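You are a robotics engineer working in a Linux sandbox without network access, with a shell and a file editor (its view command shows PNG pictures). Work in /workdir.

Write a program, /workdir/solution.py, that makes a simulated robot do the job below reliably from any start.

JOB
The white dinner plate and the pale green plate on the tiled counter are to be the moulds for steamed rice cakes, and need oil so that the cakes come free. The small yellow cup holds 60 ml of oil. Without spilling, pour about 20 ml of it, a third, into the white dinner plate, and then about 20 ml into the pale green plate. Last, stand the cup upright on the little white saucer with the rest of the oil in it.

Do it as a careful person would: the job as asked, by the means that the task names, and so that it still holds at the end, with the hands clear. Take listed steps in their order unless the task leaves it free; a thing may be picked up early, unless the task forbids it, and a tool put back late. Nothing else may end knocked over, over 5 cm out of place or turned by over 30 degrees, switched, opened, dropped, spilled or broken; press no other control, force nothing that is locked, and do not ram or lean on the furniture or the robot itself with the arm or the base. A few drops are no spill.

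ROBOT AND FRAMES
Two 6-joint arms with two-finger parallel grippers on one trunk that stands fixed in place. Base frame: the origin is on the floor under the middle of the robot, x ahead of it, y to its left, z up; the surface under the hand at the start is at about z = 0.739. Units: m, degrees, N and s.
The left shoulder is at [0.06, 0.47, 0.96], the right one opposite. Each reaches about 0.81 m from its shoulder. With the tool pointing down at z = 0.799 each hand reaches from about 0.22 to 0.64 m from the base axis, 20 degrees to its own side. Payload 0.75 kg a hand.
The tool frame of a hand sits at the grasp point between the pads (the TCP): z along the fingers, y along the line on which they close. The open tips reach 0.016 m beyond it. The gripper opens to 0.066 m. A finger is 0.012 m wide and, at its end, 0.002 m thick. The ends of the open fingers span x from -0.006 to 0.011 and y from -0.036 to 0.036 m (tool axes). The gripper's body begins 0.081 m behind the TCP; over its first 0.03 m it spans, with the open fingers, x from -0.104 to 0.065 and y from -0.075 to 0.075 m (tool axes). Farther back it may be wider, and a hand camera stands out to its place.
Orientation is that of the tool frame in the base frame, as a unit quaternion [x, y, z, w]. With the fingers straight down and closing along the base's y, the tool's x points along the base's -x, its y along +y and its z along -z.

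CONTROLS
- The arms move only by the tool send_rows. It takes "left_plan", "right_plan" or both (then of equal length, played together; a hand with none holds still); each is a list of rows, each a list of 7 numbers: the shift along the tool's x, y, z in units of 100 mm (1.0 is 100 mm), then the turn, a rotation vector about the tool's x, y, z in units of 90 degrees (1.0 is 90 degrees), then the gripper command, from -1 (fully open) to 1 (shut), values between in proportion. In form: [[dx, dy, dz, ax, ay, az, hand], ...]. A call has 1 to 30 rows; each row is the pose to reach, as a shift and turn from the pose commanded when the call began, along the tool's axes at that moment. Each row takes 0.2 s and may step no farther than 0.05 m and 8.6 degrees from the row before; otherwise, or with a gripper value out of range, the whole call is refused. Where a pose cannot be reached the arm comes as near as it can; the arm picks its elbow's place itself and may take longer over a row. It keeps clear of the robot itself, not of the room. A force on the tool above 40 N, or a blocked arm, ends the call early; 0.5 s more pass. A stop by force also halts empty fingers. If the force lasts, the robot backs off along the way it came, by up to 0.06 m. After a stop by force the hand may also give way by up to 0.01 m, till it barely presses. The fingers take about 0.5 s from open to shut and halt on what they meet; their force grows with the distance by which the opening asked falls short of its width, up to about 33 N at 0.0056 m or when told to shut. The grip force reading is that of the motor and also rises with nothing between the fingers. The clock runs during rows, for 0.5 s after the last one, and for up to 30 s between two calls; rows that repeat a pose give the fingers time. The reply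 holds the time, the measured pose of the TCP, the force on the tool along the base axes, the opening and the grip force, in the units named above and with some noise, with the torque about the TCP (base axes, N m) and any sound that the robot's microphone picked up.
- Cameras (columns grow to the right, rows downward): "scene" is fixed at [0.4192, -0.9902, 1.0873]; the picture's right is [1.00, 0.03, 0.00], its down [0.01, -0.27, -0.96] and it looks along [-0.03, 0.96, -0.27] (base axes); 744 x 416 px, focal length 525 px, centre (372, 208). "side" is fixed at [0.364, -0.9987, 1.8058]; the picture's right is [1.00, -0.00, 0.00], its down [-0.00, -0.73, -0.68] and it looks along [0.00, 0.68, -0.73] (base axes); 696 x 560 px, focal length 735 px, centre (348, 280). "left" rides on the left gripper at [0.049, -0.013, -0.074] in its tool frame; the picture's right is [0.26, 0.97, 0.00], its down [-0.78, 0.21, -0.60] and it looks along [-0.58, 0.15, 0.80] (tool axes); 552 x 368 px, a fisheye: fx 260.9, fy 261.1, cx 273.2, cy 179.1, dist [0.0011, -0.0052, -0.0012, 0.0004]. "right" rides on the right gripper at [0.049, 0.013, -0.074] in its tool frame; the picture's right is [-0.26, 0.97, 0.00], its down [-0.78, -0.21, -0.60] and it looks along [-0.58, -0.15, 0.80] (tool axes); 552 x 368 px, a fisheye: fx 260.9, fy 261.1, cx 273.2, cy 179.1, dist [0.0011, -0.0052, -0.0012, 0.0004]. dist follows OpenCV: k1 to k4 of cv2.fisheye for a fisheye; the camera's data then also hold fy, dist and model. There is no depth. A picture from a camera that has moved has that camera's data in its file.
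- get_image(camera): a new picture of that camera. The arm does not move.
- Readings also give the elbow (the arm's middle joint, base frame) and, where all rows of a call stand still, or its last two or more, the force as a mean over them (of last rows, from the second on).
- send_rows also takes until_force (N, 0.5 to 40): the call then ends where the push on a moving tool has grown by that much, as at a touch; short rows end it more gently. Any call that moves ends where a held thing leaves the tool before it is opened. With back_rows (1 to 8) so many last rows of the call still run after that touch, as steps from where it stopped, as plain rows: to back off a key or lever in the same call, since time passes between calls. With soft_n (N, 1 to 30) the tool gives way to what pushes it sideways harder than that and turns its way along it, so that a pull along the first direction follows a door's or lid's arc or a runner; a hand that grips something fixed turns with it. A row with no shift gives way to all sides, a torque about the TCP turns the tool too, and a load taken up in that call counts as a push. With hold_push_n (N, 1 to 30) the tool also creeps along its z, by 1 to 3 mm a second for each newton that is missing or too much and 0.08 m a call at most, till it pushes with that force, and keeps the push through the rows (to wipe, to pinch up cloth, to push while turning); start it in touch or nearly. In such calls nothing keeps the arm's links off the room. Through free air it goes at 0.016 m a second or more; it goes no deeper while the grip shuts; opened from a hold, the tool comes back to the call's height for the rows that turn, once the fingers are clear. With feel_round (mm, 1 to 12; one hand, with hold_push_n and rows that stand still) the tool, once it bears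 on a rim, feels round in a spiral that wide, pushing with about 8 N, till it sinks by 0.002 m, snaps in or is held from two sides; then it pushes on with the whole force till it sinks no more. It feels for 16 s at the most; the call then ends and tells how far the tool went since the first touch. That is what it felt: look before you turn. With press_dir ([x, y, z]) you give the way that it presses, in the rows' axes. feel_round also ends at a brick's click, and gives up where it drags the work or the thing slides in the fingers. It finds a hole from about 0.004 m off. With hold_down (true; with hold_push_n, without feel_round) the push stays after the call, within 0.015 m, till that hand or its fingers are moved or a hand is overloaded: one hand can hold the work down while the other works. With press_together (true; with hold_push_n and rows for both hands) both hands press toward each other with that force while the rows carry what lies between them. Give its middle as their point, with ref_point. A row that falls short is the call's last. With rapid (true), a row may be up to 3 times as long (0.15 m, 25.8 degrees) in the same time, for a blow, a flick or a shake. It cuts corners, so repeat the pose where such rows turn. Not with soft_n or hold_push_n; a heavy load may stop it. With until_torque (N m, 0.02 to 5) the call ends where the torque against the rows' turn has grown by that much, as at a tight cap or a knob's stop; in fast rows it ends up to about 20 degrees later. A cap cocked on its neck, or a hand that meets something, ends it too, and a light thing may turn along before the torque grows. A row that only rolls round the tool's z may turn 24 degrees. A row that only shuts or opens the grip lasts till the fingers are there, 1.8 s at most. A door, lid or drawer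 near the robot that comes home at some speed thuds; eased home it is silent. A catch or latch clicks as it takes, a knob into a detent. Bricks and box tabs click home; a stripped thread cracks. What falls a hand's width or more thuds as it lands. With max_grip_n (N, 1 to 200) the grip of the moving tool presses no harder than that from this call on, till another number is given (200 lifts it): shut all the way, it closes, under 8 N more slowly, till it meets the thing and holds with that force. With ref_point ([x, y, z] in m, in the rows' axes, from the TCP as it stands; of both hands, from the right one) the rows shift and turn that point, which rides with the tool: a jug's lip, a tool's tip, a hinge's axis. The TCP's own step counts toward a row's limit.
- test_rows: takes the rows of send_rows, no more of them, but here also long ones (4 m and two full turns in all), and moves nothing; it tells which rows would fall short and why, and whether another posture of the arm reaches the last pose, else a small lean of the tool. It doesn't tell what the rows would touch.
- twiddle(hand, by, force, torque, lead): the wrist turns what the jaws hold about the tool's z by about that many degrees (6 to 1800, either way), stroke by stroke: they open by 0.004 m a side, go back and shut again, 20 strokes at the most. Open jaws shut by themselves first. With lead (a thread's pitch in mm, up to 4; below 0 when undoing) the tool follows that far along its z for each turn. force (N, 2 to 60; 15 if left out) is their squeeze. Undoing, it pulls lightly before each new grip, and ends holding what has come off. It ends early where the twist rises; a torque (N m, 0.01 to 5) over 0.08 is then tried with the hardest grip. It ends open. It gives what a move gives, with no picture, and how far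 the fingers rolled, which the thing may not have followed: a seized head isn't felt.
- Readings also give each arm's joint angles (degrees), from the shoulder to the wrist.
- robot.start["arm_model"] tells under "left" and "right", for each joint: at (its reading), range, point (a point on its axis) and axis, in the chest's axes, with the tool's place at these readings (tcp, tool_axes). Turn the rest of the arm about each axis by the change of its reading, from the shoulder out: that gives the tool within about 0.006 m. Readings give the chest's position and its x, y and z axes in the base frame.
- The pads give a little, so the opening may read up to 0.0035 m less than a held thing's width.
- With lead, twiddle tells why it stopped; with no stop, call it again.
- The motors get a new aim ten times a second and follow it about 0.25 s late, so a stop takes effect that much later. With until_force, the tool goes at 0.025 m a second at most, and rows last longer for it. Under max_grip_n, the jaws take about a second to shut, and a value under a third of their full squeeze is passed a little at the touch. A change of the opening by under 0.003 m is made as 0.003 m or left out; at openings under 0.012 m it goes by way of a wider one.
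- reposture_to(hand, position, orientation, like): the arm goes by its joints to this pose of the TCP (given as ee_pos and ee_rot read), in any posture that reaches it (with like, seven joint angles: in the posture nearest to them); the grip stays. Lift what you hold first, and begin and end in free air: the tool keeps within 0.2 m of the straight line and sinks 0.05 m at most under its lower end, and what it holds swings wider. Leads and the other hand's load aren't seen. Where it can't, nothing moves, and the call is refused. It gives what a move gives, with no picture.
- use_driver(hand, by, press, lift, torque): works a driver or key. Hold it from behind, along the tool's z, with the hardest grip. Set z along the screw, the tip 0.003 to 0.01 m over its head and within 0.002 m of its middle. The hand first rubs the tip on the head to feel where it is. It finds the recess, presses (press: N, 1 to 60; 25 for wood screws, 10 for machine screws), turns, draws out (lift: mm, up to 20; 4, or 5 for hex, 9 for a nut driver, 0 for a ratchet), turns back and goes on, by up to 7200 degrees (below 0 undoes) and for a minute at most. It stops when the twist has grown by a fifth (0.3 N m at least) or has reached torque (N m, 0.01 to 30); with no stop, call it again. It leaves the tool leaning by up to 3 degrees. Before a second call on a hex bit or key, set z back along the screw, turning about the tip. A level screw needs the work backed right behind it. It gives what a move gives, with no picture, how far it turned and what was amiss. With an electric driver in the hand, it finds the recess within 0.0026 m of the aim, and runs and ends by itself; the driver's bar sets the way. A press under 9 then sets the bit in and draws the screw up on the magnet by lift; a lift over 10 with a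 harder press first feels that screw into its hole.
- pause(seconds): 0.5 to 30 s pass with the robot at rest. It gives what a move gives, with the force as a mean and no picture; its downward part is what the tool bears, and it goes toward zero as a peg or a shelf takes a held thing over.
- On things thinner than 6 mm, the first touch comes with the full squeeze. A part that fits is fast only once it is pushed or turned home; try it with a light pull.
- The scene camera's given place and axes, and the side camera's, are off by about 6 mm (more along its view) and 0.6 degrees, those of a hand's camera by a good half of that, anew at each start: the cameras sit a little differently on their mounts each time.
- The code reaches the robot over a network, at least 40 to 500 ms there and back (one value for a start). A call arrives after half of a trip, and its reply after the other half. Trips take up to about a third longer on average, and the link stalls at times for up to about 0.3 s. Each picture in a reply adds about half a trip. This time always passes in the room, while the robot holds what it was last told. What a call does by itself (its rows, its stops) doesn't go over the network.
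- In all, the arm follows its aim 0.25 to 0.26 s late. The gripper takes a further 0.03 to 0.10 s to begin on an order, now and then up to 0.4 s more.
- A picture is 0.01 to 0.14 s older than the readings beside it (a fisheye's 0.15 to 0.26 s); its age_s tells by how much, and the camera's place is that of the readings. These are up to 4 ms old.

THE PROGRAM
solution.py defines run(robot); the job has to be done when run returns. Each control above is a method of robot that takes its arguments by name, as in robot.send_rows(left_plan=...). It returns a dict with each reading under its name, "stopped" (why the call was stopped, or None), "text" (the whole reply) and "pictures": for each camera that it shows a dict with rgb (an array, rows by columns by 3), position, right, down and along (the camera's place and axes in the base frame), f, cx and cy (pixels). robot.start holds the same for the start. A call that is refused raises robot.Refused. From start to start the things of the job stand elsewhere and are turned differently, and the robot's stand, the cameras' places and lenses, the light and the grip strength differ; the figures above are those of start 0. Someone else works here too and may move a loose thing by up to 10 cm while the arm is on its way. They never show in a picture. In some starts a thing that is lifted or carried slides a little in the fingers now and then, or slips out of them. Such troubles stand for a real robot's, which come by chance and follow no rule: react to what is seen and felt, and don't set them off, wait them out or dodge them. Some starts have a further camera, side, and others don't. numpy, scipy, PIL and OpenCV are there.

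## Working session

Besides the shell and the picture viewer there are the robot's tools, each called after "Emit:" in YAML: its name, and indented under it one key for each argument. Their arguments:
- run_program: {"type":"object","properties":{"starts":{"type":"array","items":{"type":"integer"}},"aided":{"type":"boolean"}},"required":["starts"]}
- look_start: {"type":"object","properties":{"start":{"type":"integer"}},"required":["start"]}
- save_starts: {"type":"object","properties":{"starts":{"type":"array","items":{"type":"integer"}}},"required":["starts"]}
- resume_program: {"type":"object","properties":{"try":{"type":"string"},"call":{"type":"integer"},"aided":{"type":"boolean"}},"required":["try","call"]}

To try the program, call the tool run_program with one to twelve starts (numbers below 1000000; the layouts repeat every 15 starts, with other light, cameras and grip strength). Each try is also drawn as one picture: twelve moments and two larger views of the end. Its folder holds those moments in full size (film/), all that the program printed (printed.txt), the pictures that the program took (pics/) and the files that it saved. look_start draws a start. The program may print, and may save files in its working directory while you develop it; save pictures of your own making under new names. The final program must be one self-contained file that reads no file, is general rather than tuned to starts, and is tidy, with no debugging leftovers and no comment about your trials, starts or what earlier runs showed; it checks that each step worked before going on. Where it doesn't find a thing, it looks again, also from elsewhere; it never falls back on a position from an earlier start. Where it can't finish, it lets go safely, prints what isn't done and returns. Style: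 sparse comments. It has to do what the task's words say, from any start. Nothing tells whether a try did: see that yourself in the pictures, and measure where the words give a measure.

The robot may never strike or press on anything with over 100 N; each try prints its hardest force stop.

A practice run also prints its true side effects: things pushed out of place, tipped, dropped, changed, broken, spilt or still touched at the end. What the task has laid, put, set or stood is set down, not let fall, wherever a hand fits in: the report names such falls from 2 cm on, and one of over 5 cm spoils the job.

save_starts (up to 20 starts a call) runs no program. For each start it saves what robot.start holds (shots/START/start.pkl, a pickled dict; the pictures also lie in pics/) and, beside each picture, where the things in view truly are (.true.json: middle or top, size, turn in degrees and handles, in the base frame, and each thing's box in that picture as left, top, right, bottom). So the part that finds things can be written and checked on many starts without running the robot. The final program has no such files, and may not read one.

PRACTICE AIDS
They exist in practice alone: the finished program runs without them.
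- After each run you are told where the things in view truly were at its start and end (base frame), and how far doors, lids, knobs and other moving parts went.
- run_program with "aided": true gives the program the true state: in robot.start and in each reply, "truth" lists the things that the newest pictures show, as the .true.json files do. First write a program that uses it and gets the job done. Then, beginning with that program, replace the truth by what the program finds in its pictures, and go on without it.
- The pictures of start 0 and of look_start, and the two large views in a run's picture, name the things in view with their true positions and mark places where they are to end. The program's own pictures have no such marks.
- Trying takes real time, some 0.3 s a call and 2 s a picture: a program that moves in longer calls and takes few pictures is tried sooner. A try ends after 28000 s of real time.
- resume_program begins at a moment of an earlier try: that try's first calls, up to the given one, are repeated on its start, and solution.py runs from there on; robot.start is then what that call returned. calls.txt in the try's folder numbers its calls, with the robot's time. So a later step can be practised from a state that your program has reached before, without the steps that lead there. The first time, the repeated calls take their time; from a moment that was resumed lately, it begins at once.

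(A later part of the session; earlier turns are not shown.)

```bash
cd /workdir && cat src/i_job.py
```

```text
FACINGS = np.arange(-180, 180, 10) * DEG
LEANS = np.array([-25, -18, -12, -6, 0, 4, 8, 12, 16, 20, 24, 28, 32, 36, 40, 45]) * DEG
OFFSETS = np.array([-55, -50, -45, -35, -20, 0, 20, 35, 45, 50, 55, 130, 140, 155, 180, 205, 220, 230]) * DEG
# Places of the right hand from which to look: position, bearing of the view, lean. The first is its rest.
LOOKOUTS = [((0.38, -0.37, 1.04), 80, -10), ((0.34, -0.22, 1.00), 55, -10), ((0.33, -0.12, 1.00), 0, 0),
            ((0.44, -0.05, 1.00), 85, -10), ((0.32, -0.22, 0.98), -15, 5)]


def lean_of(hold):
    return np.arctan2(-hold[1][0], -hold[1][2])


def is_shallow(hold):
    return (hold[0] - PINCH) @ hold[1] < 0.6 * GRASP_DEPTH


def slipped(hold, angle, slide):
    """A hold after the cup has slid out and pivoted between the pads."""
    pivot = turn((0, angle, 0))
    return PINCH + pivot @ (hold[0] - slide * hold[1] - PINCH), pivot @ hold[1]


def use_cost(lean, offsets, goal):
    """How ill a hold suits its use; offsets are those of the handle from the tool's x."""
    if goal not in PLATES:
        return 0.5 * (lean / (30 * DEG)) ** 2
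    barred = (np.abs(wrap(offsets)) > 137 * DEG) | (not -14 * DEG < lean < 16 * DEG)
    return np.where(barred, np.inf, 0.3 * ((lean - 3 * DEG) / (10 * DEG)) ** 2)


def grasp_cost(lean, offsets, goal):
    """A pinch close beside the handle is best: the cup is then balanced on it and stays upright if it slides."""
    behind = np.cos(offsets) < 0
    askew = np.abs(wrap(offsets + np.pi * behind))
    widest = np.where(behind, 51, 56) * DEG - 0.6 * np.maximum(np.where(behind, -lean, lean), 0)
    imbalance = np.minimum((5.5 - askew / (10 * DEG)) ** 2, 5) * (0.1 if goal == "saucer" else 1)
    return np.where(askew < widest, imbalance, np.inf) + use_cost(lean, offsets, goal)


class Job:
    """The steps of the job, and what is known of the things and the oil."""

    def __init__(self, robot):
        self.robot = robot
        self.chart = Chart()
        self.arms = [Arm(robot, side, self.chart.errors(side)) for side in ("right", "left")]
        self.unchecked_mounts = set(self.arms)
        self.overviews = []
        self.handle = None
        self.oil = self.share = self.last_tip = None
        self.poured = dict.fromkeys(PLATES, 0.0)
        self.tilt_error = dict.fromkeys(self.arms, 1.5 * DEG)

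    def holder(self):
        return next((arm for arm in self.arms if arm.hold is not None), None)

    def look(self, arm, picture=None):
        view = arm.look(picture)
        self.chart.drift(arm.side)
        if arm in self.unchecked_mounts and arm.grip < 0 and self.chart.enter_fingertips(view):
            self.unchecked_mounts.remove(arm)
        return view

    def sight_dish(self, view, name):
        """Find a dish, near its last place if it has one; gives the middle of its rim."""
        known, place = name in self.chart.known, self.chart.place(name)
        regions = [(place, (0.025, 0.025), 2), (place, (0.14, 0.14), 2)] if known else [((0.5, 0), (0.22, 0.44), 4)]
        guesses = [middle for region in regions for middle in dish_candidates(view, name, *region)] + [place] * known
        fits = [fit_dish(view, name, middle) for middle in guesses]
        for dish in sorted(fits, key=lambda dish: -dish["seen"] * dish["fits"] ** 4):
            if is_dish(dish, known and np.linalg.norm(dish["middle"] - place) < 0.035):
                middle = self.chart.enter_point(view, name, dish["middle"], dish["cover"])
                if middle is not None:
                    return middle
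        return None

    def sight_cup(self, view):
        """Find the cup where it stands, and its handle; gives the middle of its rim."""
        guesses = yellow_places(view)[:2]
        if "cup" in self.chart.known and np.linalg.norm(self.chart.place("cup") - view.position) < 0.25:
            guesses.insert(0, self.chart.place("cup"))
        for guess in guesses:
            cup = track_cup(view, [(guess, UP)], 0.024)
            if not is_cup(cup) or angle_between(cup["axis"], UP) > 15 * DEG:
                continue
            votes, outward = handle_votes(view, cup)
            ray, axis = cup["middle"] - view.position, cup["axis"] @ view.axes
            middle, distance = ray @ view.axes, np.linalg.norm(ray)
            if self.chart.enter_point(view, "cup", cup["middle"], cup["cover"]) is None:
                continue
            if distance < 0.25 and self.chart.heights["cup"] < COUNTER + CUP_HEIGHT + 0.001:
                self.chart.enter_up(view, view.axes @ axis, 2 * DEG)
            if self.handle is not None:
                votes = votes + np.maximum(outward @ heading(self.handle), 0) ** 30
            if votes.max() > 2 or distance < 0.25:
                self.handle = bearing(outward[votes.argmax()])
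            return view.position + view.axes @ middle
        return None

    def glimpse_cup(self, view):
        """Place the cup by its colour alone; tells whether it shows."""
        places = yellow_places(view)
        if places and ("cup" not in self.chart.known or np.linalg.norm(places[0] - self.chart.place("cup")) > 0.04):
            self.chart.put("cup", places[0])
        return bool(places)

    def overview(self, arm, names, picture=None):
        """Take a picture and give those of the things that it shows."""
        view = self.look(arm, picture)
        self.overviews.append(view)
        found = {name for name in DISHES if name in names and self.sight_dish(view, name) is not None}
        if "cup" in names and (self.sight_cup(view) is not None or self.glimpse_cup(view)):
            found.add("cup")
        return found

    def go_to_lookout(self, arm, number):
        position, towards, lean = LOOKOUTS[number]
        mirror = 1 if arm.side == "right" else -1
        place = np.array(position) * (1, mirror, 1)
        if number or not arm.parked:
            arm.move(stance(hold_at(lean * DEG), place, mirror * towards * DEG + np.pi))
        arm.parked = number == 0

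    def park(self, arm):
        if arm.hold is None:
            self.go_to_lookout(arm, 0)

    def make_room(self, arm):
        self.park(self.arms[arm is self.arms[0]])

    def search(self, names):
        """Look from one place after another, with the free hands, till these things are seen."""
        missing = set(names)
        free = [arm for arm in self.arms if arm.hold is None]
        if self.holder():
            self.stand_aside(self.holder())
        for number in range(len(LOOKOUTS)):
            for arm in free:
                self.make_room(arm)
                self.go_to_lookout(arm, number)
                missing -= self.overview(arm, missing)
                if not missing:
                    return
            self.chart.known -= missing
        raise Unfinished(f"the {' and the '.join(sorted(missing))} could not be found")

    def stand_aside(self, arm):
        """Carry the cup to the arm's own side of the counter."""
        place = arm.linkage.shoulder * (1, 0.85, 0) + (0.35, 0, COUNTER + CUP_HEIGHT + 1.2 * CARRY)
        strain = arm.strain(*stance(arm.hold, place, FACINGS)) - 0.1 * np.cos(FACINGS - arm.facing())
        self.carry(arm, stance(arm.hold, place, FACINGS[strain.argmin()]))

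    def survey(self):
        for arm in self.arms:
            self.overview(arm, THINGS, self.robot.start["pictures"].get(arm.side))
        for arm in self.arms:
            self.park(arm)
        for arm in self.arms:
            self.overview(arm, THINGS)
        if len(self.chart.known) < len(THINGS):
            self.search(set(THINGS) - self.chart.known)

    def room(self, places):
        """How much room the cup has to spare toward the dishes and the counter's front edge."""
        for view in self.overviews:
            view.arm.aim(view)
        return np.minimum(self.clearance(places), places[:, 0] - counter_front(self.overviews[:6])) - 0.045

    def spots(self):
        """Places on the bare counter where the cup may stand, and how near each is to trouble."""
        x, y = np.meshgrid(np.arange(0.3, 0.505, 0.015), np.arange(-0.18, 0.185, 0.015))
        places = np.column_stack([x.ravel(), y.ravel(), np.full(x.size, COUNTER + CUP_HEIGHT)])
        room = self.room(places)
        return places[room > 0], 2 * np.clip(1 - room[room > 0] / 0.035, 0, 1) ** 2

    def clearance(self, points):
        return np.min([np.linalg.norm((points - self.chart.place(name))[..., :2], axis=-1) - radius
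                       for name, (radius, _) in DISHES.items()], 0)

    def seat(self):
        """Where the rim of the cup will be on the saucer."""
        return flat(self.chart.place("saucer")) + (COUNTER + DISH_FLOOR + CUP_HEIGHT) * UP

    def goal_costs(self, arm, hold, goal):
        """For each facing, the cost of using this hold at a dish."""
        if goal == "saucer":
            return arm.effort(hold, self.seat(), FACINGS)
        plate = self.chart.place(goal)
        strain = np.max([arm.strain(*pouring(hold, plate, FACINGS, tilt * DEG)) for tilt in range(0, 70, 8)], 0)
        # The hand comes down low beside the plate; the front and middle of the counter have room for it.
        hand = plate - 0.15 * heading(FACINGS)
        return strain + np.sum(np.clip((np.abs(hand[:, :2]) - (0.41, abs(plate[1]))) / (0.06, 0.12), 0, None) ** 2, 1)

    def grasp_costs(self, arm, places, handles, goal, onward):
        """Costs by lean, place and offset of taking the cup there; onward(hold) is the cost of what follows."""
        costs = np.full((len(LEANS), len(places), len(OFFSETS)), np.inf)
        for row, lean in zip(costs, LEANS):
            cost = grasp_cost(lean, OFFSETS, goal)
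            if np.isfinite(cost.min()):
                cost = cost + onward(hold_at(lean))
            if np.isfinite(cost.min()):
                row[:] = cost + arm.effort(hold_at(lean), places[:, None], handles[:, None] - OFFSETS)
        return costs

    def direct_costs(self, arm, places, handles, goal):
        return self.grasp_costs(arm, places, handles, goal, lambda hold: self.goal_costs(arm, hold, goal).min())

    def gap(self, places):
        """How far places are from the farther shoulder."""
        return np.max([np.linalg.norm((places - arm.linkage.shoulder)[:, :2], axis=1) for arm in self.arms], 0)

    def plan_grasp(self, goal):
        """The arm, hold and facing for the cup: one that serves the goal, or else one to bring it nearer."""
        place = self.chart.place("cup")[None]
        handle = np.array([np.pi if self.handle is None else self.handle])
        spots, risk = self.spots()
        between = spots[np.argsort(self.gap(spots) + 0.02 * risk)[:12], None]
        costs = np.array([[self.direct_costs(arm, place, handle, goal),
                           2.5 + self.grasp_costs(arm, place, handle, None,
                                                  lambda hold: arm.effort(hold, between, FACINGS).min(initial=np.inf))]
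                          for arm in self.arms])
        if not np.isfinite(costs.min()):
            raise Unfinished("the cup is out of reach")
        number, _, lean, _, offset = np.unravel_index(costs.argmin(), costs.shape)
        return self.arms[number], hold_at(LEANS[lean]), handle[0] - OFFSETS[offset]

    def plan_spot(self, arm, goal):
        """Where and how to set the cup down so that a hand can take it again for the goal."""
        spots, risk = self.spots()
        handles = FACINGS + arm.offset
        crowded = self.clearance(spots[:, None] + 0.058 * heading(handles)) < 0.02
        costs = np.where(crowded, np.inf, arm.effort(arm.hold, spots[:, None], FACINGS) + risk[:, None])
        costs += 0.05 * (1 - np.cos(FACINGS - arm.facing()))
        spot, facing = np.nonzero(np.isfinite(costs))
        if len(spot) == 0:
            raise Unfinished("there is no room on the counter for the cup")
        onward = 10 + 50 * self.gap(spots[spot])
        for taker in self.arms if goal else ():
            onward = np.minimum(onward, self.direct_costs(taker, spots[spot], handles[facing], goal).min((0, 2)))
        best = np.argmin(costs[spot, facing] + onward)
        return spots[spot[best]], FACINGS[facing[best]]

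    def hold_serves(self, arm, goal):
        return np.isfinite(self.goal_costs(arm, arm.hold, goal).min() + use_cost(lean_of(arm.hold), arm.offset, goal))

    def take(self, goal):
        """Get the cup into a hand that can bring it to this dish, by way of the counter where need be."""
        for _ in range(10):
            if not any(np.isfinite(self.goal_costs(arm, hold_at(lean), goal).min() + use_cost(lean, 0.0, goal))
                       for arm in self.arms for lean in LEANS):
                raise Unfinished(f"the {goal} is out of reach")
            arm = self.holder()
            if arm is None:
                self.pick_up(goal)
            elif self.hold_serves(arm, goal):
                return arm
            else:
                self.put_aside(arm, goal)
        raise Unfinished(f"no hand could take the cup for the {goal}")

    def pick_up(self, goal):
        for _ in range(6):
            arm, hold, facing = self.plan_grasp(goal)
            place = planned = self.chart.place("cup")
            offset = None if self.handle is None else self.handle - facing
            self.make_room(arm)
            for height in (0.10, 0.05):
                arm.move(backed_off(stance(hold, place + 0.3 * (height - 0.05) * heading(facing), facing), height))
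                view = self.look(arm)
                place = self.sight_cup(view)
                if (place is None or offset is None or np.linalg.norm(place - planned) > 0.03
                        or abs(wrap(self.handle - facing - offset)) > 11 * DEG):
                    break
                facing = self.handle - offset
                if not np.isfinite(arm.effort(hold, place, facing)):
                    break
            else:
                return self.close_on(arm, hold, place, facing)
            if height < 0.10:
                arm.move(backed_off(arm.pose(), 0.05))
            if place is None:
                self.glimpse_cup(view)
                if np.linalg.norm(self.chart.place("cup") - planned) < 0.04:
                    self.search(["cup"])
        raise Unfinished("the cup is not to be seen standing upright")

    def close_on(self, arm, hold, place, facing):
        for tolerance in (0.003, 0.004, 0.006):
            arm.settle(stance(hold, place, facing), 0.0025, 0.06)
            position, axes = arm.pose()
            seen = self.cup_in_hand(self.look(arm), ((place - position) @ axes, UP @ axes))
            if seen is None or np.linalg.norm(seen[0] - hold[0]) > 0.015:
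                raise Upset("the cup is not between the fingers")
            place = position + axes @ seen[0]
            if np.abs(seen[0] - hold[0]).max() < tolerance:
                break
        else:
            raise Upset("the fingers could not be set round the cup")
        arm.set_grip(1, max_grip_n=3)
        arm.set_grip(1, max_grip_n=30)
        if not 0.044 < arm.width < 0.054:
            raise Upset("the fingers missed the cup")
        position, axes = arm.pose()
        arm.hold, arm.offset = ((place - position) @ axes * (1, 0, 1), UP @ axes), wrap(self.handle - facing)
        self.chart.heights["cup"], arm.snug_width = COUNTER + CUP_HEIGHT, arm.width
        arm.settle(stance(arm.hold, place + CARRY * UP, facing), 0.007, 0.07)
        self.watch(arm)

    def cup_in_hand(self, view, hold):
        """The cup's pose in the tool frame, sought near a guess and then wherever it may have slipped."""
        position, axes = view.tool
        for angles, slides in (((0, -6, 6), (0,)), (range(-24, 25, 8), (0, 0.012, 0.024))):
            holds = [slipped(hold, angle * DEG, slide) for slide in slides for angle in angles]
            cup = track_cup(view, [(position + axes @ middle, axes @ axis) for middle, axis in holds], 0.012)
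            if is_cup(cup):
                return (cup["middle"] - position) @ axes, cup["axis"] @ axes
        return None

    def watch(self, arm):
        """See how the cup now sits in the fingers; right it if it leans, and stand it down if it has slid far."""
        view = self.look(arm)
        arm.hold = self.cup_in_hand(view, arm.hold) or slipped(arm.hold, 0, 0.02 * arm.feels_slide())
        arm.snug_width = arm.width
        arm.aim(view)
        if angle_between(view.held[1], UP) > (35 if is_shallow(arm.hold) else 6) * DEG:
            arm.move(stance(arm.hold, view.held[0], arm.facing()))
        if is_shallow(arm.hold):
            for name in DISHES:
                self.sight_dish(view, name)
            self.rest(arm)
            raise Upset("the cup slid down in the fingers")
        return view

    def carry(self, arm, goal):
        """Carry the cup to a pose in short stages, so that it drags nothing far if it slides down."""
        position, axes = arm.pose()
        lack = COUNTER + CUP_HEIGHT + CARRY - (position + axes @ arm.hold[0])[2]
        start = position + lack * (lack > 0.005) * UP, axes
        # The hand turns on the way, before it or after it, whichever suits the joints.
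        corners = [(at[0] + (at[1] - like[1]) @ arm.hold[0], like[1]) for at, like in ((start, goal), (goal, start))]
        ways = [arm.stages(start, goal)] + [arm.stages(start, via) + arm.stages(via, goal) for via in corners]
        way = min(ways, key=lambda way: min(max(arm.strain(*pose) for pose in way), 10) + 0.1 * len(way))
        for pose in [start] * int(lack > 0.005) + way:
            arm.move(pose)
            if arm.feels_slide():
                self.watch(arm)
                raise Upset("the cup slid in the fingers")

    def put_aside(self, arm, goal):
        self.make_room(arm)
        self.overview(self.arms[arm is self.arms[0]], DISHES)
        for _ in range(3):
            place, facing = self.plan_spot(arm, goal)
            self.carry(arm, stance(arm.hold, place + CARRY * UP, facing))
            view = self.watch(arm)
            for name in DISHES:
                self.sight_dish(view, name)
            if self.clearance(place) > 0.036:
                return self.set_down(arm, place, facing)
        raise Upset("the dishes leave no room for the cup")

    def set_down(self, arm, place, facing):
        self.lower(arm, *stance(arm.hold, place, facing))
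        self.leave(arm, place[2])

    def rest(self, arm):
        """Stand a cup that hangs by its rim on the nearest level place, without turning the hand."""
        position, axes = arm.pose()
        middle = position + axes @ arm.hold[0]
        shifts = (np.arange(0, 0.1, 0.005)[:, None, None] * heading(FACINGS)).reshape(-1, 3)
        feet = middle - CUP_HEIGHT * axes @ arm.hold[1] + shifts
        in_dish = np.any([np.linalg.norm((feet - self.chart.place(name))[:, :2], axis=1) < 0.55 * radius - 0.02
                          for name, (radius, _) in DISHES.items()], 0)
        handles = feet + 0.05 * heading(arm.facing() + arm.offset)
        on_counter = (self.room(feet) > -0.005) & (self.clearance(handles) > 0.008)
        costs = np.linalg.norm(shifts, axis=1) + 0.003 * np.minimum(arm.strain(position + shifts, axes), 10)
        best = np.argmin(costs + ~(in_dish | on_counter))
        height = COUNTER + DISH_FLOOR * in_dish[best] + CUP_HEIGHT
        if shifts[best].any():
            for shift in (0, shifts[best]):
                arm.move((position + shift + 0.006 * UP, axes), 0.05)
        self.lower(arm, position + shifts[best] + (height - middle[2]) * UP, axes)
        # A leaning cup would rock if let go, so the eased fingers slide down it and guide its rim over its foot.
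        arm.set_grip(1, max_grip_n=2)
        arm.hold = self.cup_in_hand(self.look(arm), arm.hold) or arm.hold
        position, axes = arm.pose()
        lean = flat(axes @ arm.hold[1])
        arm.move((position - CUP_HEIGHT * lean - min(np.linalg.norm(lean), 0.3) * 0.05 * UP, axes), 0.015, learn=False)
        self.leave(arm, height)

    def lower(self, arm, position, axes):
        """Lower the cup toward a pose till it sinks no more."""
        heights = [arm.pose()[0][2] - position[2]]
        for rise in np.arange(np.clip(heights[0], 0, 0.014), -0.03, -0.004):
            arm.move((position + rise * UP, axes), 0.015 if heights[1:] else 0.04, learn=False)
            heights.append(arm.pose()[0][2] - position[2])
            # An arm that has not begun to sink may only be held by its own friction.
            pressed = heights[-1] - rise > (0.004 if heights[0] - heights[-1] > 0.004 else 0.016)
            if len(heights) > 3 and heights[-3] - heights[-1] < 0.003 and pressed and rise < 0:
                return arm.relax()
        raise Upset("the cup met nothing to stand on")

    def leave(self, arm, height):
        position, axes = arm.pose()
        self.chart.put("cup", position + axes @ arm.hold[0])
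        self.chart.heights["cup"], self.handle = height, arm.facing() + arm.offset
        self.let_go(arm)

    def let_go(self, arm):
        """Ease the grip, open and draw back. Shut fingers may be in the cup's mouth, so they open fully only then."""
        arm.hold = None
        if arm.grip > 0:
            arm.set_grip(1, max_grip_n=2)
        arm.set_grip(-1 if arm.width > 0.043 else 0.7 - arm.width / 0.033)
        if arm.pose()[0][2] < COUNTER + 0.12:
            arm.move(backed_off(arm.pose(), 0.085), 0.1)
        if arm.grip > -1:
            arm.set_grip(-1)

    def gauge(self, arm):
        """The oil in the held cup, in millilitres, or None."""
        readings = []
        for _ in range(4):
            view = self.watch(arm)
            depth = oil_depth(view, view.held)
            if depth is not None and oil_under(depth) < (self.oil or np.inf) + 3:
                readings.append(oil_under(depth))
            if len(readings) > 1 and abs(readings[-1] - readings[-2]) < 1.5:
                return np.mean(readings[-2:])
        return np.median(readings) if readings else None

    def take_stock(self, arm):
        """Gauge the oil; what has gone in the last tip is in that plate, and shows how true the tilt was."""
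        left = self.gauge(arm)
        if self.last_tip:
            tipper, hold, plate, aim = self.last_tip
            left = left or aim
            if arm is tipper and angle_between(hold[1], arm.hold[1]) < 1.5 * DEG:
                self.tilt_error[arm] += np.clip(tilt_leaving(aim) - tilt_leaving(left), -3 * DEG, 3 * DEG)
            self.poured[plate] += self.oil - left
        self.oil, self.last_tip = left or self.oil or FULL_ML, None
        self.share = self.share or (PORTION_ML + self.oil / 3) / 2

    def come_over(self, dish):
        """Bring the cup over a dish that is seen to be there; gives the arm, its facing and the dish's middle."""
        stayed = False
        for _ in range(6):
            arm = self.take(dish)
            self.make_room(arm)
            best = np.argmin(self.goal_costs(arm, arm.hold, dish) + 0.05 * (1 - np.cos(FACINGS - arm.facing())))
            facing, planned = FACINGS[best], self.chart.place(dish)
            self.carry(arm, pouring(arm.hold, planned, facing, 0.0) if dish in PLATES
                       else stance(arm.hold, self.seat() + (CARRY - 0.005) * UP, facing))
            middle = self.sight_dish(self.watch(arm), dish)
            if np.isinf(self.goal_costs(arm, arm.hold, dish)[best]):
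                continue
            if middle is None and stayed:
                return arm, facing, planned
            if middle is None:
                self.search([dish])
                stayed = np.linalg.norm(self.chart.place(dish) - planned) < 0.015
            elif np.linalg.norm(flat(middle - planned)) < 0.02:
                return arm, facing, middle
        raise Unfinished(f"the cup could not be brought over the {dish}")

    def tip(self, arm, plate, facing, tilt):
        """Tip the cup over a plate, let the oil run, and set it upright again."""
        arm.move(pouring(arm.hold, plate, facing, 0.0))
        onset = min(tilt_leaving(self.oil), tilt) - 3 * DEG
        times = np.cumsum([0, onset / (20 * DEG), (tilt - onset) / (10 * DEG)])
        tilts = np.interp(ramp(times[-1], 0.5) * times[-1], times, (0, onset, tilt))
        arm.follow([pouring(arm.hold, plate, facing, angle) for angle in tilts])
        arm.wait(3.0)
        arm.follow([pouring(arm.hold, plate, facing, tilt * (1 - share)) for share in ramp(tilt / (28 * DEG), 0.5)])
        # The film on the cup's wall has to run back before the oil is gauged.
        arm.wait(8.0)

    def pour(self, plate):
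        for _ in range(6):
            self.take_stock(self.take(plate))
            owed = self.share - self.poured[plate]
            if owed < 1.6:
                return
            aim = self.oil - owed + 0.3
            if aim < 5:
                raise Unfinished("too little oil is left in the cup")
            arm, facing, _ = self.come_over(plate)
            self.last_tip = arm, arm.hold, plate, aim
            self.tip(arm, self.chart.place(plate), facing, tilt_leaving(aim) + self.tilt_error[arm])
        raise Unfinished(f"too little oil ran into the {plate}")

    def stand_on_saucer(self):
        arm, facing, middle = self.come_over("saucer")
        # The handle reaches over the saucer's rim, so the cup stands a little off the middle.
        self.set_down(arm, flat(middle) + self.seat()[2] * UP - 0.008 * heading(facing + arm.offset), facing)
        for _ in range(3):
            view = self.look(arm)
            place = self.sight_cup(view)
            self.sight_dish(view, "saucer")
            if place is not None and np.linalg.norm(flat(place - self.chart.place("saucer"))) < 0.028:
                return
            arm.move(backed_off(arm.pose(), 0.02))
        raise Upset("the cup does not stand on the saucer")

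    def regain(self):
        """After a mishap, bring the hands to where a step can begin."""
        for arm in self.arms:
            position, axes = arm.pose()
            if arm.hold is not None:
                place = position + axes @ arm.hold[0]
                arm.move(stance(arm.hold, flat(place) + max(place[2], COUNTER + CUP_HEIGHT + CARRY) * UP, arm.facing()))
                self.watch(arm)
            elif not arm.parked:
                if arm.grip > 0:
                    self.chart.put("cup", position)
                    self.handle = None
                self.let_go(arm)

    def persist(self, step, *arguments):
        for attempt in range(8):
            try:
                if attempt:
                    self.regain()
                return step(*arguments)
            except Upset as upset:
                trouble = upset
        raise Unfinished(str(trouble))

    def withdraw(self):
        """Leave the cup standing and take both hands away."""
        if self.holder():
            self.regain()
            self.put_aside(self.holder(), None)
        for arm in self.arms:
            self.park(arm)


def run(robot):
    job = Job(robot)
    steps = [("finding the things", job.survey), ("oil in the dinner plate", job.pour, "dinner plate"),
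             ("oil in the green plate", job.pour, "green plate"), ("the cup on the saucer", job.stand_on_saucer)]
    try:
        while steps:
            job.persist(*steps[0][1:])
            steps.pop(0)
    except (Unfinished, robot.Refused) as trouble:
        print(f"Not done: {', '.join(step[0] for step in steps)}. Reason: {trouble}.")
    try:
        job.persist(job.withdraw)
    except (Unfinished, robot.Refused) as trouble:
        print(f"The hands could not be taken clear: {trouble}.")
```

```bash
cd /workdir && cat src/a_head.py src/f_arm.py
```

```text
"""Pour a third of the oil into each of two plates and stand the cup on the saucer."""
import cv2
import numpy as np
from scipy import ndimage
from scipy.signal import fftconvolve
from scipy.spatial.transform import Rotation

DEG = np.pi / 180
UP = np.array([0.0, 0.0, 1.0])
COUNTER = 0.739
FULL_ML = 60.0
PORTION_ML = 20.0

# Rim radius and rim height of the dishes.
DISHES = {"dinner plate": (0.096, 0.0205), "green plate": (0.080, 0.0225), "saucer": (0.045, 0.0215)}
PLATES = ("dinner plate", "green plate")
DISH_FLOOR = 0.008

# The cup's frame sits in the middle of its rim, z up. Profiles are (radius, z).
CUP_HEIGHT = 0.055
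RIM = np.array([[25.5, -1.5], [23.4, 0.0], [21.4, -1.25]]) / 1000
FOOT = np.array([[24.0, 4.0], [23.0, 1.2], [20.5, 0.0]]) / 1000
TAPER = 0.03
INNER_DEPTH = 0.050
LIP_BEAD = 0.0017
HANDLE = np.array([[30, -11], [36, -11], [42, -11], [48, -12], [53, -15], [57, -20], [58.5, -26],
                   [57, -32], [53, -37], [48, -40], [42, -41], [36, -41], [30, -41]]) / 1000

# Points of the hand, in the tool frame.
PINCH = np.array([0.004, 0.0, 0.010])
FINGERTIP = np.array([0.0087, 0.0336, 0.016])
HOUSING = np.array([-0.104, 0.0, -0.081])

# Pinched well above its centre of mass, the cup hangs upright even while it slides.
GRASP_DEPTH = 0.020
CARRY = 0.034


def heading(angle):
    angle = np.asarray(angle, float)
    return np.stack([np.cos(angle), np.sin(angle), np.zeros_like(angle)], -1)


def bearing(vector):
    return np.arctan2(vector[1], vector[0])


def wrap(angle):
    return (angle + np.pi) % (2 * np.pi) - np.pi


def unit(vectors):
    return vectors / np.maximum(np.linalg.norm(vectors, axis=-1, keepdims=True), 1e-12)


def turn(rotvec):
    return cv2.Rodrigues(np.asarray(rotvec, float))[0]


def rotvec_of(matrix):
    return Rotation.from_matrix(matrix).as_rotvec()


def swing(start, end):
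    """The least rotation that takes one unit vector to another."""
    axis = np.cross(start, end)
    return turn(unit(axis) * np.arctan2(np.linalg.norm(axis), start @ end))


def angle_between(a, b):
    return np.arctan2(np.linalg.norm(np.cross(a, b)), a @ b)


def twist(start, end, axis):
    return np.arctan2(np.sum(np.cross(start, end) * axis, -1), np.sum(start * end, -1))


def flat(vector):
    return np.array([vector[0], vector[1], 0.0])



LIMITS = np.array([[-170, 170], [12, 160], [22, 155], [-165, 165], [14, 120], [-165, 165]]) * DEG
EASE = np.array([10, 10, 25, 30, 16, 30]) * DEG
ROW_TIME = 0.2
# How far each joint trails its command when it moves backward and forward.
LAG = np.array([[-0.15, -0.5, -0.4, -0.3, -0.4, -0.2], [0.15, 1.25, 0.4, 0.3, 0.2, 0.2]]) * DEG


class Unfinished(Exception):
    """The job cannot be carried on."""


class Upset(Exception):
    """A step went wrong and has to be begun again."""


def hold_at(lean):
    """The cup's pose in the tool frame for a grasp that leans toward the camera's side."""
    axis = np.array([-np.sin(lean), 0.0, -np.cos(lean)])
    return PINCH + (GRASP_DEPTH - 0.007 * abs(axis[0])) * axis, axis


def stance(hold, place, facing, tilt=0.0):
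    """Tool poses with the held cup's rim at place, the tool's x along facing, and the cup tipped away from it."""
    middle, axis = hold
    side = unit(np.cross(axis, [1.0, 0.0, 0.0]))
    tilt = np.asarray(tilt)[..., None]
    top, level = np.broadcast_arrays(UP * np.cos(tilt) - heading(facing) * np.sin(tilt), heading(facing + np.pi / 2))
    axes = np.stack([np.cross(level, top), level, top], -1) @ np.array([np.cross(side, axis), side, axis])
    return place - axes @ middle, axes


def backed_off(pose, height):
    """A pose drawn back along the fingers till it is so much higher."""
    position, axes = pose
    return position + axes[:, 2] * height / min(axes[2, 2], -0.7), axes


def ramp(seconds, ease):
    """Shares of a way for each row, with a gentle start and end."""
    total = seconds + ease if seconds > ease else 2 * np.sqrt(seconds * ease)
    count = max(int(np.ceil(total / ROW_TIME)), 2)
    time = (np.arange(count) + 0.5) * ROW_TIME
    speed = np.minimum(np.minimum(time, time[::-1]), ease)
    return np.cumsum(speed) / speed.sum()


class Arm:
    """One arm with its camera. Its poses are corrected by errors: six joint offsets, the camera's shift and turn."""

    def __init__(self, robot, side, errors):
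        self.robot, self.side, self.errors = robot, side, errors
        self.linkage = Linkage(robot.start["arm_model"][side], np.array(robot.start["chest position"]))
        self.snug_width = np.inf
        self.read(robot.start)
        self.command = self.q.copy()
        self.grip = -1.0
        self.hold = self.offset = None
        self.parked = False
        self.learnt_lag = np.zeros((2, 6))
        view = View(robot.start["pictures"][side])
        position, axes = self.linkage.pose(self.q)
        self.gain = view.gain
        self.mount = axes.T @ (view.position - position), axes.T @ view.axes

    def read(self, reply):
        axes = Rotation.from_quat(reply[self.side + "_ee_rot"]).as_matrix()
        self.q = self.linkage.joints(np.array(reply[self.side + "_ee_pos"]), axes)
        self.width = reply[self.side + "_grip_width"]
        self.snug_width = min(self.snug_width, self.width)

    def pose(self):
        return self.linkage.pose(self.q + self.errors[:6])

    def facing(self):
        return bearing(self.pose()[1][:, 1]) + np.pi / 2

    def joints(self, position, axes):
        return self.linkage.joints(position, axes) - self.errors[:6]

    def look(self, picture=None):
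        view = View(picture or self.robot.get_image(camera=self.side)["pictures"][self.side], self.gain)
        axes = view.axes @ self.mount[1].T
        view.arm, view.q = self, self.linkage.joints(view.position - axes @ self.mount[0], axes)
        self.aim(view)
        return view

    def aim(self, view):
        """Set a view's camera by the errors as now known."""
        view.tool = position, axes = self.linkage.pose(view.q + self.errors[:6])
        view.position = position + axes @ (self.mount[0] + self.errors[6:9])
        view.axes = axes @ turn(self.errors[9:12]) @ self.mount[1]
        if self.hold is not None:
            view.held = position + axes @ self.hold[0], axes @ self.hold[1]

    def strain(self, position, axes):
        """A cost that grows near the joints' limits and is infinite beyond them."""
        q = self.joints(position, axes)
        room = np.minimum(q - LIMITS[:, 0], LIMITS[:, 1] - q) / EASE
        return np.where(room.min(-1) > 0, np.sum(np.clip(1 - room, 0, 1) ** 2, -1), np.inf)

    def effort(self, hold, place, facing):
        """The strain of standing the cup at a place and lifting it there."""
        return np.maximum(*(self.strain(*stance(hold, place + rise * UP, facing)) for rise in (0, CARRY)))

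    def inward(self, place):
        return bearing(place - self.linkage.shoulder) + np.pi

    def within_reach(self, position, axes):
        wrist = position - self.linkage.hand * axes[:, 2] - self.linkage.shoulder
        most = np.sqrt((self.linkage.upper + self.linkage.fore - 0.004) ** 2 - wrist[2] ** 2)
        return position - unit(flat(wrist)) * max(np.linalg.norm(wrist[:2]) - most, 0), axes

    def send(self, path, **options):
        """Play joint commands as rows."""
        position, axes = self.linkage.pose(self.command)
        rows = []
        for q in path:
            goal = self.linkage.pose(q)
            rows.append([*(axes.T @ (goal[0] - position) * 10), *(rotvec_of(axes.T @ goal[1]) * 2 / np.pi), self.grip])
        reply = self.robot.send_rows(**{self.side + "_plan": np.array(rows).tolist()}, **options)
        self.read(reply)
        self.command = path[-1]
        trouble = reply["stopped"] or next((key for key in reply if "out of reach" in key), None)
        if trouble:
            self.command = self.q.copy()
        self.check_hold()
        if trouble:
            raise Upset(f"the {self.side} arm was stopped ({trouble})")

    def check_hold(self):
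        if self.hold is not None and self.width < 0.043:
            self.hold = None
            raise Upset("the cup slipped out of the fingers")

    def feels_slide(self):
        """The cup is wider toward its rim, so the fingers part when it slides down."""
        return self.width > self.snug_width + 0.0007

    def wait(self, seconds):
        self.read(self.robot.pause(seconds=seconds))
        self.check_hold()

    def lag(self, q):
        """The shoulder trails more when it lifts a long reach or the cup."""
        reach = self.linkage.upper * np.cos(q[1]) + self.linkage.fore * np.cos(q[1] - q[2])
        lag = LAG + self.learnt_lag
        lag[1, 1] += (3.3 * (reach - 0.5) + 1.5 * reach * (self.hold is not None)) * DEG
        return lag

    def relax(self):
        """Stop pressing on what the hand has met."""
        self.send(np.linspace(self.command, self.q + LAG.mean(0), 3)[1:])

    def follow(self, poses, learn=True):
        """Go through poses, leading each joint by its lag."""
        path = np.array([self.joints(*self.within_reach(*pose)) for pose in poses])
        lead, last, commands = self.command - self.q, self.q, [self.command]
        run = np.zeros(6)
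        for q in path:
            step = np.where(np.abs(q - last) > 0.3 * DEG / len(path), q - last, 0)
            run = np.where(run * step < 0, step, run + step)
            wanted = np.select([run < 0, run > 0], self.lag(q), lead)
            lead, last = lead + np.clip(wanted - lead, -1.0 * DEG, 1.0 * DEG), q
            commands += self.steps(commands[-1], q + lead)
        for first in range(1, len(commands), 30):
            self.send(commands[first:first + 30])
        if learn:
            change = np.clip(self.command - self.q - self.lag(self.q), -0.6 * DEG, 0.6 * DEG)
            self.learnt_lag += 0.5 * change * np.array([run < -0.4 * DEG, run > 0.4 * DEG])

    def steps(self, start, end):
        """Joint commands from start to end, none of them too far for one row."""
        (here, axes), (there, goal) = self.linkage.pose(start), self.linkage.pose(end)
        size = max(np.linalg.norm(there - here) / 0.048, np.linalg.norm(rotvec_of(axes.T @ goal)) / (8.4 * DEG),
                   np.abs(end - start).max() / (14 * DEG))
        return list(np.linspace(start, end, int(size) + 2)[1:])

    def route(self, start, end, pivot):
        """A way between two poses on which the pivot goes straight and the wrist does not wind up."""
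        points = [position + axes @ pivot for position, axes in (start, end)]
        facings = [self.inward(position) + wrap(bearing(axes[:, 1]) + np.pi / 2 - self.inward(position))
                   for position, axes in (start, end)]
        first, last = (turn(-facing * UP) @ pose[1] for facing, pose in zip(facings, (start, end)))
        tip = rotvec_of(first.T @ last)

        def pose(share):
            axes = turn(np.interp(share, (0, 1), facings) * UP) @ first @ turn(share * tip)
            return points[0] + share * (points[1] - points[0]) - axes @ pivot, axes

        return pose, np.hypot(facings[1] - facings[0], np.linalg.norm(tip))

    def stages(self, start, end):
        pose, angle = self.route(start, end, self.hold[0])
        count = int(max(np.linalg.norm(end[0] - start[0]) / 0.04, angle / (45 * DEG))) + 1
        return [pose((stage + 1) / count) for stage in range(count)]

    def move(self, goal, speed=None, spin=38 * DEG, learn=True):
        self.parked = False
        loaded = self.hold is not None
        speed = speed or (0.11 if loaded else 0.2)
        ease = 0.8 if loaded else 0.5
        start = self.pose()
        pose, angle = self.route(start, goal, self.hold[0] if loaded else np.zeros(3))
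        seconds = max(np.linalg.norm(goal[0] - start[0]) / speed, angle / spin)
        legs = int(seconds / (28 * ROW_TIME - ease)) + 1
        for leg in range(legs):
            self.follow([pose((leg + share) / legs) for share in ramp(seconds / legs, ease)], learn)

    def settle(self, goal, tolerance, speed=None):
        """Move, and make up for what the joints' friction has left."""
        self.move(goal, speed)
        for _ in range(3):
            if np.linalg.norm(self.pose()[0] - self.within_reach(*goal)[0]) < tolerance:
                break
            self.move(goal, 0.05)

    def set_grip(self, grip, **options):
        self.grip = grip
        self.send([self.command] * 3, **options)
```

```bash
cd /workdir && cat src/b_view.py src/c_dish.py src/e_kin.py
```

```text
class View:
    """A white-balanced picture with its camera."""

    def __init__(self, picture, gain=None):
        self.position = np.array(picture["position"], float)
        u, _, vt = np.linalg.svd(np.column_stack([picture["right"], picture["down"], picture["along"]]))
        self.axes = u @ vt
        self.focal = np.array([picture["f"], picture.get("fy", picture["f"])], float)
        self.middle = np.array([picture["cx"], picture["cy"]], float)
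        self.dist = np.array(picture["dist"]) if picture.get("model") == "fisheye" else None
        raw = np.asarray(picture["rgb"], np.float32)[..., :3]
        self.gain = self.white_gain(raw) if gain is None else gain
        self.rgb = cv2.GaussianBlur(raw * self.gain, (0, 0), 0.6)
        red, green, blue = np.moveaxis(self.rgb, -1, 0)
        self.grey = (red + green + blue) / 3
        self.white = float(np.percentile(self.grey, 88))
        self.logs = np.log(self.rgb + 0.1 * self.white)
        strength = (np.minimum(red, green) - blue - 0.5 * np.abs(red - 1.08 * green)) / (self.grey + 0.15 * self.white)
        self.yellow = np.clip((cv2.GaussianBlur(strength, (0, 0), 0.7) - 0.27) / 0.2, 0, 1)
        self.held = None

    def white_gain(self, raw):
        x, y = np.meshgrid(np.arange(0.35, 0.75, 0.01), np.arange(-0.45, 0.45, 0.01))
        uv = self.project(np.dstack([x, y, np.full_like(x, COUNTER)]))
        colours = self.sample(raw, uv)[self.inside(uv, raw.shape)]
        if len(colours) < 50:
            colours = raw.reshape(-1, 3)
        level = colours.mean(1)
        bright = colours[level >= 0.7 * np.percentile(level, 90)] + 1
        return 1 / np.median(bright / bright.mean(1, keepdims=True), 0).astype(np.float32)

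    def bend(self, angle):
        square, k = angle * angle, self.dist
        return 1 + square * (k[0] + square * (k[1] + square * (k[2] + square * k[3])))

    def project(self, points):
        local = (points - self.position) @ self.axes
        if self.dist is None:
            return local[..., :2] / np.maximum(local[..., 2:], 1e-3) * self.focal + self.middle
        radius = np.maximum(np.hypot(local[..., 0], local[..., 1]), 1e-12)
        angle = np.arctan2(radius, local[..., 2])
        return local[..., :2] * (angle * self.bend(angle) / radius)[..., None] * self.focal + self.middle

    def inside(self, uv, shape=None):
        rows, columns = (shape or self.grey.shape)[:2]
        ok = (uv[..., 0] > 2) & (uv[..., 0] < columns - 3) & (uv[..., 1] > 2) & (uv[..., 1] < rows - 3)
        if self.dist is not None:
            ok &= np.linalg.norm(uv - self.middle, axis=-1) < 0.48 * columns
        return ok

    @staticmethod
    def sample(image, uv):
        grid = np.clip(uv, -1e4, 1e4).astype(np.float32)
        if grid.ndim == 2:
            return cv2.remap(image, grid[None], None, cv2.INTER_LINEAR)[0]
        return cv2.remap(image, grid, None, cv2.INTER_LINEAR)

    def shows(self, uv, mask):
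        return (self.sample(mask, uv) > 0.5) & self.inside(uv)

    def plan(self, centre, half, step, height):
        """Points of a level grid, and their pixels."""
        x, y = np.meshgrid(np.arange(-half[0], half[0], step) + centre[0],
                           np.arange(-half[1], half[1], step) + centre[1], indexing="ij")
        points = np.dstack([x, y, np.full_like(x, height)])
        return points, self.project(points)

    def rescaled(self, point, factor):
        """Where a thing is that looks so many times its size when taken to be at this point."""
        return self.position + (point - self.position) / factor


def posed(pose, change):
    """A (middle, axis) pose after a shift and a tilt."""
    frame = swing(UP, pose[1])
    return pose[0] + change[:3], unit(frame @ np.array([change[3], change[4], 1.0]))


def fit_outline(view, pose, outline, edge_strength, windows, spread, least, change=np.zeros(5)):
    """Slide a round thing's outline onto the picture's edges.

    outline(pose) gives points and their outward directions; spread is how far the pose may be off.
    Returns the change of pose, the covariance of its shift and, for each point, whether it is seen,
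    its edge's distance and its strength.
    """
    for window in windows:
        points, outward = outline(posed(pose, change))
        uv = view.project(points)
        ray = unit(points - view.position)
        along = unit(view.project(points + 1e-4 * np.cross(ray, outward)) - uv)
        normal = np.column_stack([along[:, 1], -along[:, 0]])
        normal *= np.sign(np.sum(normal * (view.project(points + 1e-4 * outward) - uv), 1))[:, None]
        offsets = np.arange(-window - 1.5, window + 1.51, 0.25)
        strength, seen = edge_strength(uv[:, None] + normal[:, None] * offsets[None, :, None], along)
        peak = (strength >= np.roll(strength, 1, 1)) & (strength >= np.roll(strength, -1, 1))
        strength = strength * peak * (np.abs(offsets) <= window)
        best = np.argmax(strength * np.exp(-0.5 * (offsets / (window + 0.5)) ** 2), 1)
        height = strength[np.arange(len(best)), best] * seen
        weight = 2 * np.clip(height / least - 0.5, 0, 1)
        edge = uv + normal * offsets[best][:, None]

        def misfit(trial):
            return np.sum((view.project(outline(posed(pose, trial))[0]) - edge) * normal, 1)

        error = -offsets[best]
        slope = np.column_stack([(misfit(change + nudge) - error) / 1e-5 for nudge in np.eye(5) * 1e-5])
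        step = np.zeros(5)
        for _ in range(6):
            trust = weight / (1 + ((error + slope @ step) / max(0.5, 0.3 * window)) ** 2)
            known = slope.T @ (slope * trust[:, None])
            step = -np.linalg.solve(known + np.diag(spread ** -2.0), slope.T @ (trust * error) + change / spread ** 2)
        change = change + step
    # Neighbouring edge points err alike, so they count as only a few.
    cover = np.linalg.inv(known * 3 / len(points) + np.diag((3 * spread) ** -2.0))[:3, :3]
    return change, cover, seen, np.where(weight > 0.8, np.abs(misfit(change)), np.inf), height


def ring(pose, count):
    """Outward unit vectors round a pose's axis."""
    return heading(np.arange(count) * 2 * np.pi / count) @ swing(UP, pose[1]).T


def silhouette(view, pose, profile, count, sign=1):
    """Points on the outer (or inner) edge of a round thing as this camera sees it, and their outward directions."""
    outward = ring(pose, count)
    middle, axis = pose
    across = unit(np.cross(np.cross(axis, outward), middle + profile[1, 0] * outward - view.position))
    across *= sign * np.sign(np.sum(across * outward, 1))[:, None]
    corners = profile[np.argmax(np.column_stack([np.sum(across * outward, 1), across @ axis]) @ profile.T, 1)]
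    return middle + corners[:, :1] * outward + corners[:, 1:] * axis, across


def cup_mask(view, pose):
    """The part of the picture that the cup's body covers."""
    body = np.concatenate([pose[0] + 0.0265 * ring(pose, 36) - depth * pose[1] for depth in (0, CUP_HEIGHT)])
    hull = cv2.convexHull(np.int32(np.clip(view.project(body), -2000, 2000)))
    return cv2.fillConvexPoly(np.zeros(view.grey.shape, np.float32), hull, 1)


def peaks(score, count, gap):
    top = (score == ndimage.maximum_filter(score, size=(len(score), gap, gap), mode="nearest")) & (score > 0)
    spots = np.argwhere(top)
    return [tuple(s) for s in spots[np.argsort(-score[top])[:count]]]



def clear_of_hand(view):
    """Where neither a dark hand nor the cup is in the way."""
    if not hasattr(view, "clear"):
        dark = cv2.morphologyEx(np.uint8(view.grey < 0.3 * view.white), cv2.MORPH_OPEN, np.ones((7, 7)))
        blocked = np.float32(dark | (view.yellow > 0.3))
        if view.held is not None:
            blocked = np.maximum(blocked, cup_mask(view, view.held))
        view.clear = 1 - cv2.dilate(blocked, np.ones((7, 7)))
    return view.clear


def dish_layers(view, name):
    """The dish's tint and the brightness; at its rim one of them falls, also where a shadow lies."""
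    tint = (-0.5, 0.9, -0.4) if name == "green plate" else (0.6, 0.4, -1.0)
    return view.logs @ np.float32([tint, (0.04, 0.04, 0.04)]).T


def dish_colour(view, name):
    """Which pixels have the colour of this dish."""
    red, green, blue = np.moveaxis(cv2.GaussianBlur(view.logs, (0, 0), 1.5), -1, 0)
    low, high = (0.025, 0.11) if name == "green plate" else (-0.055, 0.015)
    return np.float32((low < green - red) & (green - red < high) & (np.abs(green - blue - 0.05) < 0.042))


def dish_candidates(view, name, centre, half, count):
    """Places that have the dish's colour and an edge round them at its radius."""
    radius, height = DISHES[name]
    step = 0.002 if radius < 0.06 else 0.003
    points, uv = view.plan(centre, np.asarray(half) + 1.15 * radius, step, COUNTER + height)
    plan = cv2.GaussianBlur(view.sample(cv2.GaussianBlur(dish_layers(view, name), (0, 0), 0.9), uv), (0, 0), 0.8)
    seen = cv2.erode(np.float32(view.shows(uv, clear_of_hand(view))), np.ones((3, 3)))
    fall = -(cv2.Sobel(plan, -1, 0, 1) + 1j * cv2.Sobel(plan, -1, 1, 0)) / 8
    power = np.abs(fall) / (np.abs(fall) + 0.004) * seen[..., None] * (1, 0.6)
    turns = [np.sum(power * np.exp(1j * n * np.angle(fall)), -1) for n in (1, 2, 3)]
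    span = np.arange(-int(1.2 * radius / step), int(1.2 * radius / step) + 1) * step
    offset = -(span[:, None] + 1j * span[None, :])

    def mean(image, mask, least=0.25):
        return fftconvolve(image, mask / np.abs(mask).sum(), "same").real / np.maximum(
            fftconvolve(seen, np.abs(mask) / np.abs(mask).sum(), "same"), least)

    match = mean(view.sample(dish_colour(view, name), uv) * seen, np.abs(np.abs(offset) / radius - 0.75) < 0.12, 0.1)
    factors = np.arange(0.88, 1.13, step / radius)
    bands = [np.exp(-0.5 * ((np.abs(offset) - factor * radius) / (0.7 * step)) ** 2) for factor in factors]
    scores = np.array([sum(share * mean(turns[n], band * np.exp(-1j * (n + 1) * np.angle(offset)), 0.5)
                           for n, share in enumerate((1, 2, 1))) for band in bands])
    near = np.all(np.abs(points[..., :2] - centre[:2]) <= half, -1) & (match > 0.4)
    return [view.rescaled(points[i, j], factors[k])
            for k, i, j in peaks(scores * match * near, count, int(0.3 * radius / step) | 1)]


def fit_dish(view, name, middle):
    """Fit a dish's outline; gives the middle of its rim and how well its outline and colour match."""
    radius, height = DISHES[name]
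    layers, clear = dish_layers(view, name), clear_of_hand(view)
    profile = np.array([[radius, 0], [0.99 * radius, -0.002], [0.55 * radius, -height]])

    def edge_strength(uv, along):
        across = sum(view.sample(layers, uv + along[:, None] * s) for s in (-3, -1.5, 0, 1.5, 3)) / 5
        tint, light = (-4 * ndimage.gaussian_filter1d(across[..., n], blur, 1, order=1, mode="nearest")
                       for n, blur in enumerate((4, 2.5)))
        return np.maximum(tint, 0) + np.maximum(light, -0.2 * light), np.mean(view.shows(uv, clear), 1) > 0.8

    wide = np.clip(0.005 * view.focal[0] / np.linalg.norm(middle - view.position), 3, 8)
    spread = np.array([0.01, 0.01, 0.01, 1.0 * DEG, 1.0 * DEG])
    change, cover, seen, error, _ = fit_outline(view, (middle, UP), lambda pose: silhouette(view, pose, profile, 120),
                                                edge_strength, (wide, wide, 0.6 * wide, 2.5, 2.5), spread, 0.004)
    pose = posed((middle, UP), change)
    uv = view.project(np.concatenate([pose[0] + share * radius * ring(pose, 60) for share in (0.7, 0.8, 0.9)]))
    shown = view.shows(uv, clear)
    return {"middle": pose[0], "cover": cover, "seen": seen.mean(),
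            "fits": np.sum(seen & (error < 1.2)) / max(seen.sum(), 1),
            "colour": view.sample(dish_colour(view, name), uv) @ shown / max(shown.sum(), 10),
            "slant": angle_between(view.position - pose[0], UP)}


def is_dish(dish, expected):
    """Whether a fit is a dish; less of it need be seen where one is expected."""
    least = {"seen": 0.55, "fits": 0.85, "colour": 0.6}
    if expected:
        least = {"seen": 0.1, "fits": np.interp(dish["seen"], (0.1, 0.3), (0.97, 0.72)), "colour": 0.5}
    return all(dish[key] > value for key, value in least.items()) and dish["slant"] < 64 * DEG

class Linkage:
    """An arm's geometry. Joints: waist, shoulder, elbow, forearm roll, wrist bend, wrist roll."""

    def __init__(self, model, chest):
        point = np.array(model["point"], float)
        self.shoulder = point[1] + chest
        self.upper = np.linalg.norm(point[3] - point[1])
        self.fore = np.linalg.norm(point[5] - point[3])
        self.hand = np.linalg.norm(model["tcp"] - point[5])

    def joints(self, position, axes):
        """Joint angles for one tool pose or many; a pose too far away gives a straight elbow."""
        z = axes[..., 2]
        wrist = position - self.hand * z - self.shoulder
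        reach = np.linalg.norm(wrist, axis=-1)
        waist = np.arctan2(wrist[..., 1], wrist[..., 0])
        straightness = (reach ** 2 - self.upper ** 2 - self.fore ** 2) / (2 * self.upper * self.fore)
        elbow = np.arccos(np.clip(straightness, -1, 1))
        shoulder = (np.arcsin(wrist[..., 2] / reach)
                    + np.arctan2(self.fore * np.sin(elbow), self.upper + self.fore * np.cos(elbow)))
        slope = (shoulder - elbow)[..., None]
        forearm = heading(waist) * np.cos(slope) + UP * np.sin(slope)
        level = heading(waist + np.pi / 2)
        hinge = unit(np.cross(forearm, z))
        return np.stack([waist, shoulder, elbow, twist(level, hinge, forearm),
                         np.arccos(np.clip(np.sum(forearm * z, -1), -1, 1)), twist(hinge, axes[..., 1], z)], -1)

    def chain(self, q):
        """The tool's position and axes, and each joint's place and axis."""
        out, level = heading(q[0]), heading(q[0] + np.pi / 2)
        elbow = self.shoulder + self.upper * (out * np.cos(q[1]) + UP * np.sin(q[1]))
        forearm = out * np.cos(q[1] - q[2]) + UP * np.sin(q[1] - q[2])
        wrist = elbow + self.fore * forearm
        hinge = turn(forearm * q[3]) @ level
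        z = turn(hinge * q[4]) @ forearm
        y = turn(z * q[5]) @ hinge
        return (wrist + self.hand * z, np.column_stack([np.cross(y, z), y, z]),
                np.array([self.shoulder, self.shoulder, elbow, wrist, wrist, wrist]),
                np.array([UP, -level, level, forearm, hinge, z]))

    def pose(self, q):
        return self.chain(q)[:2]
```

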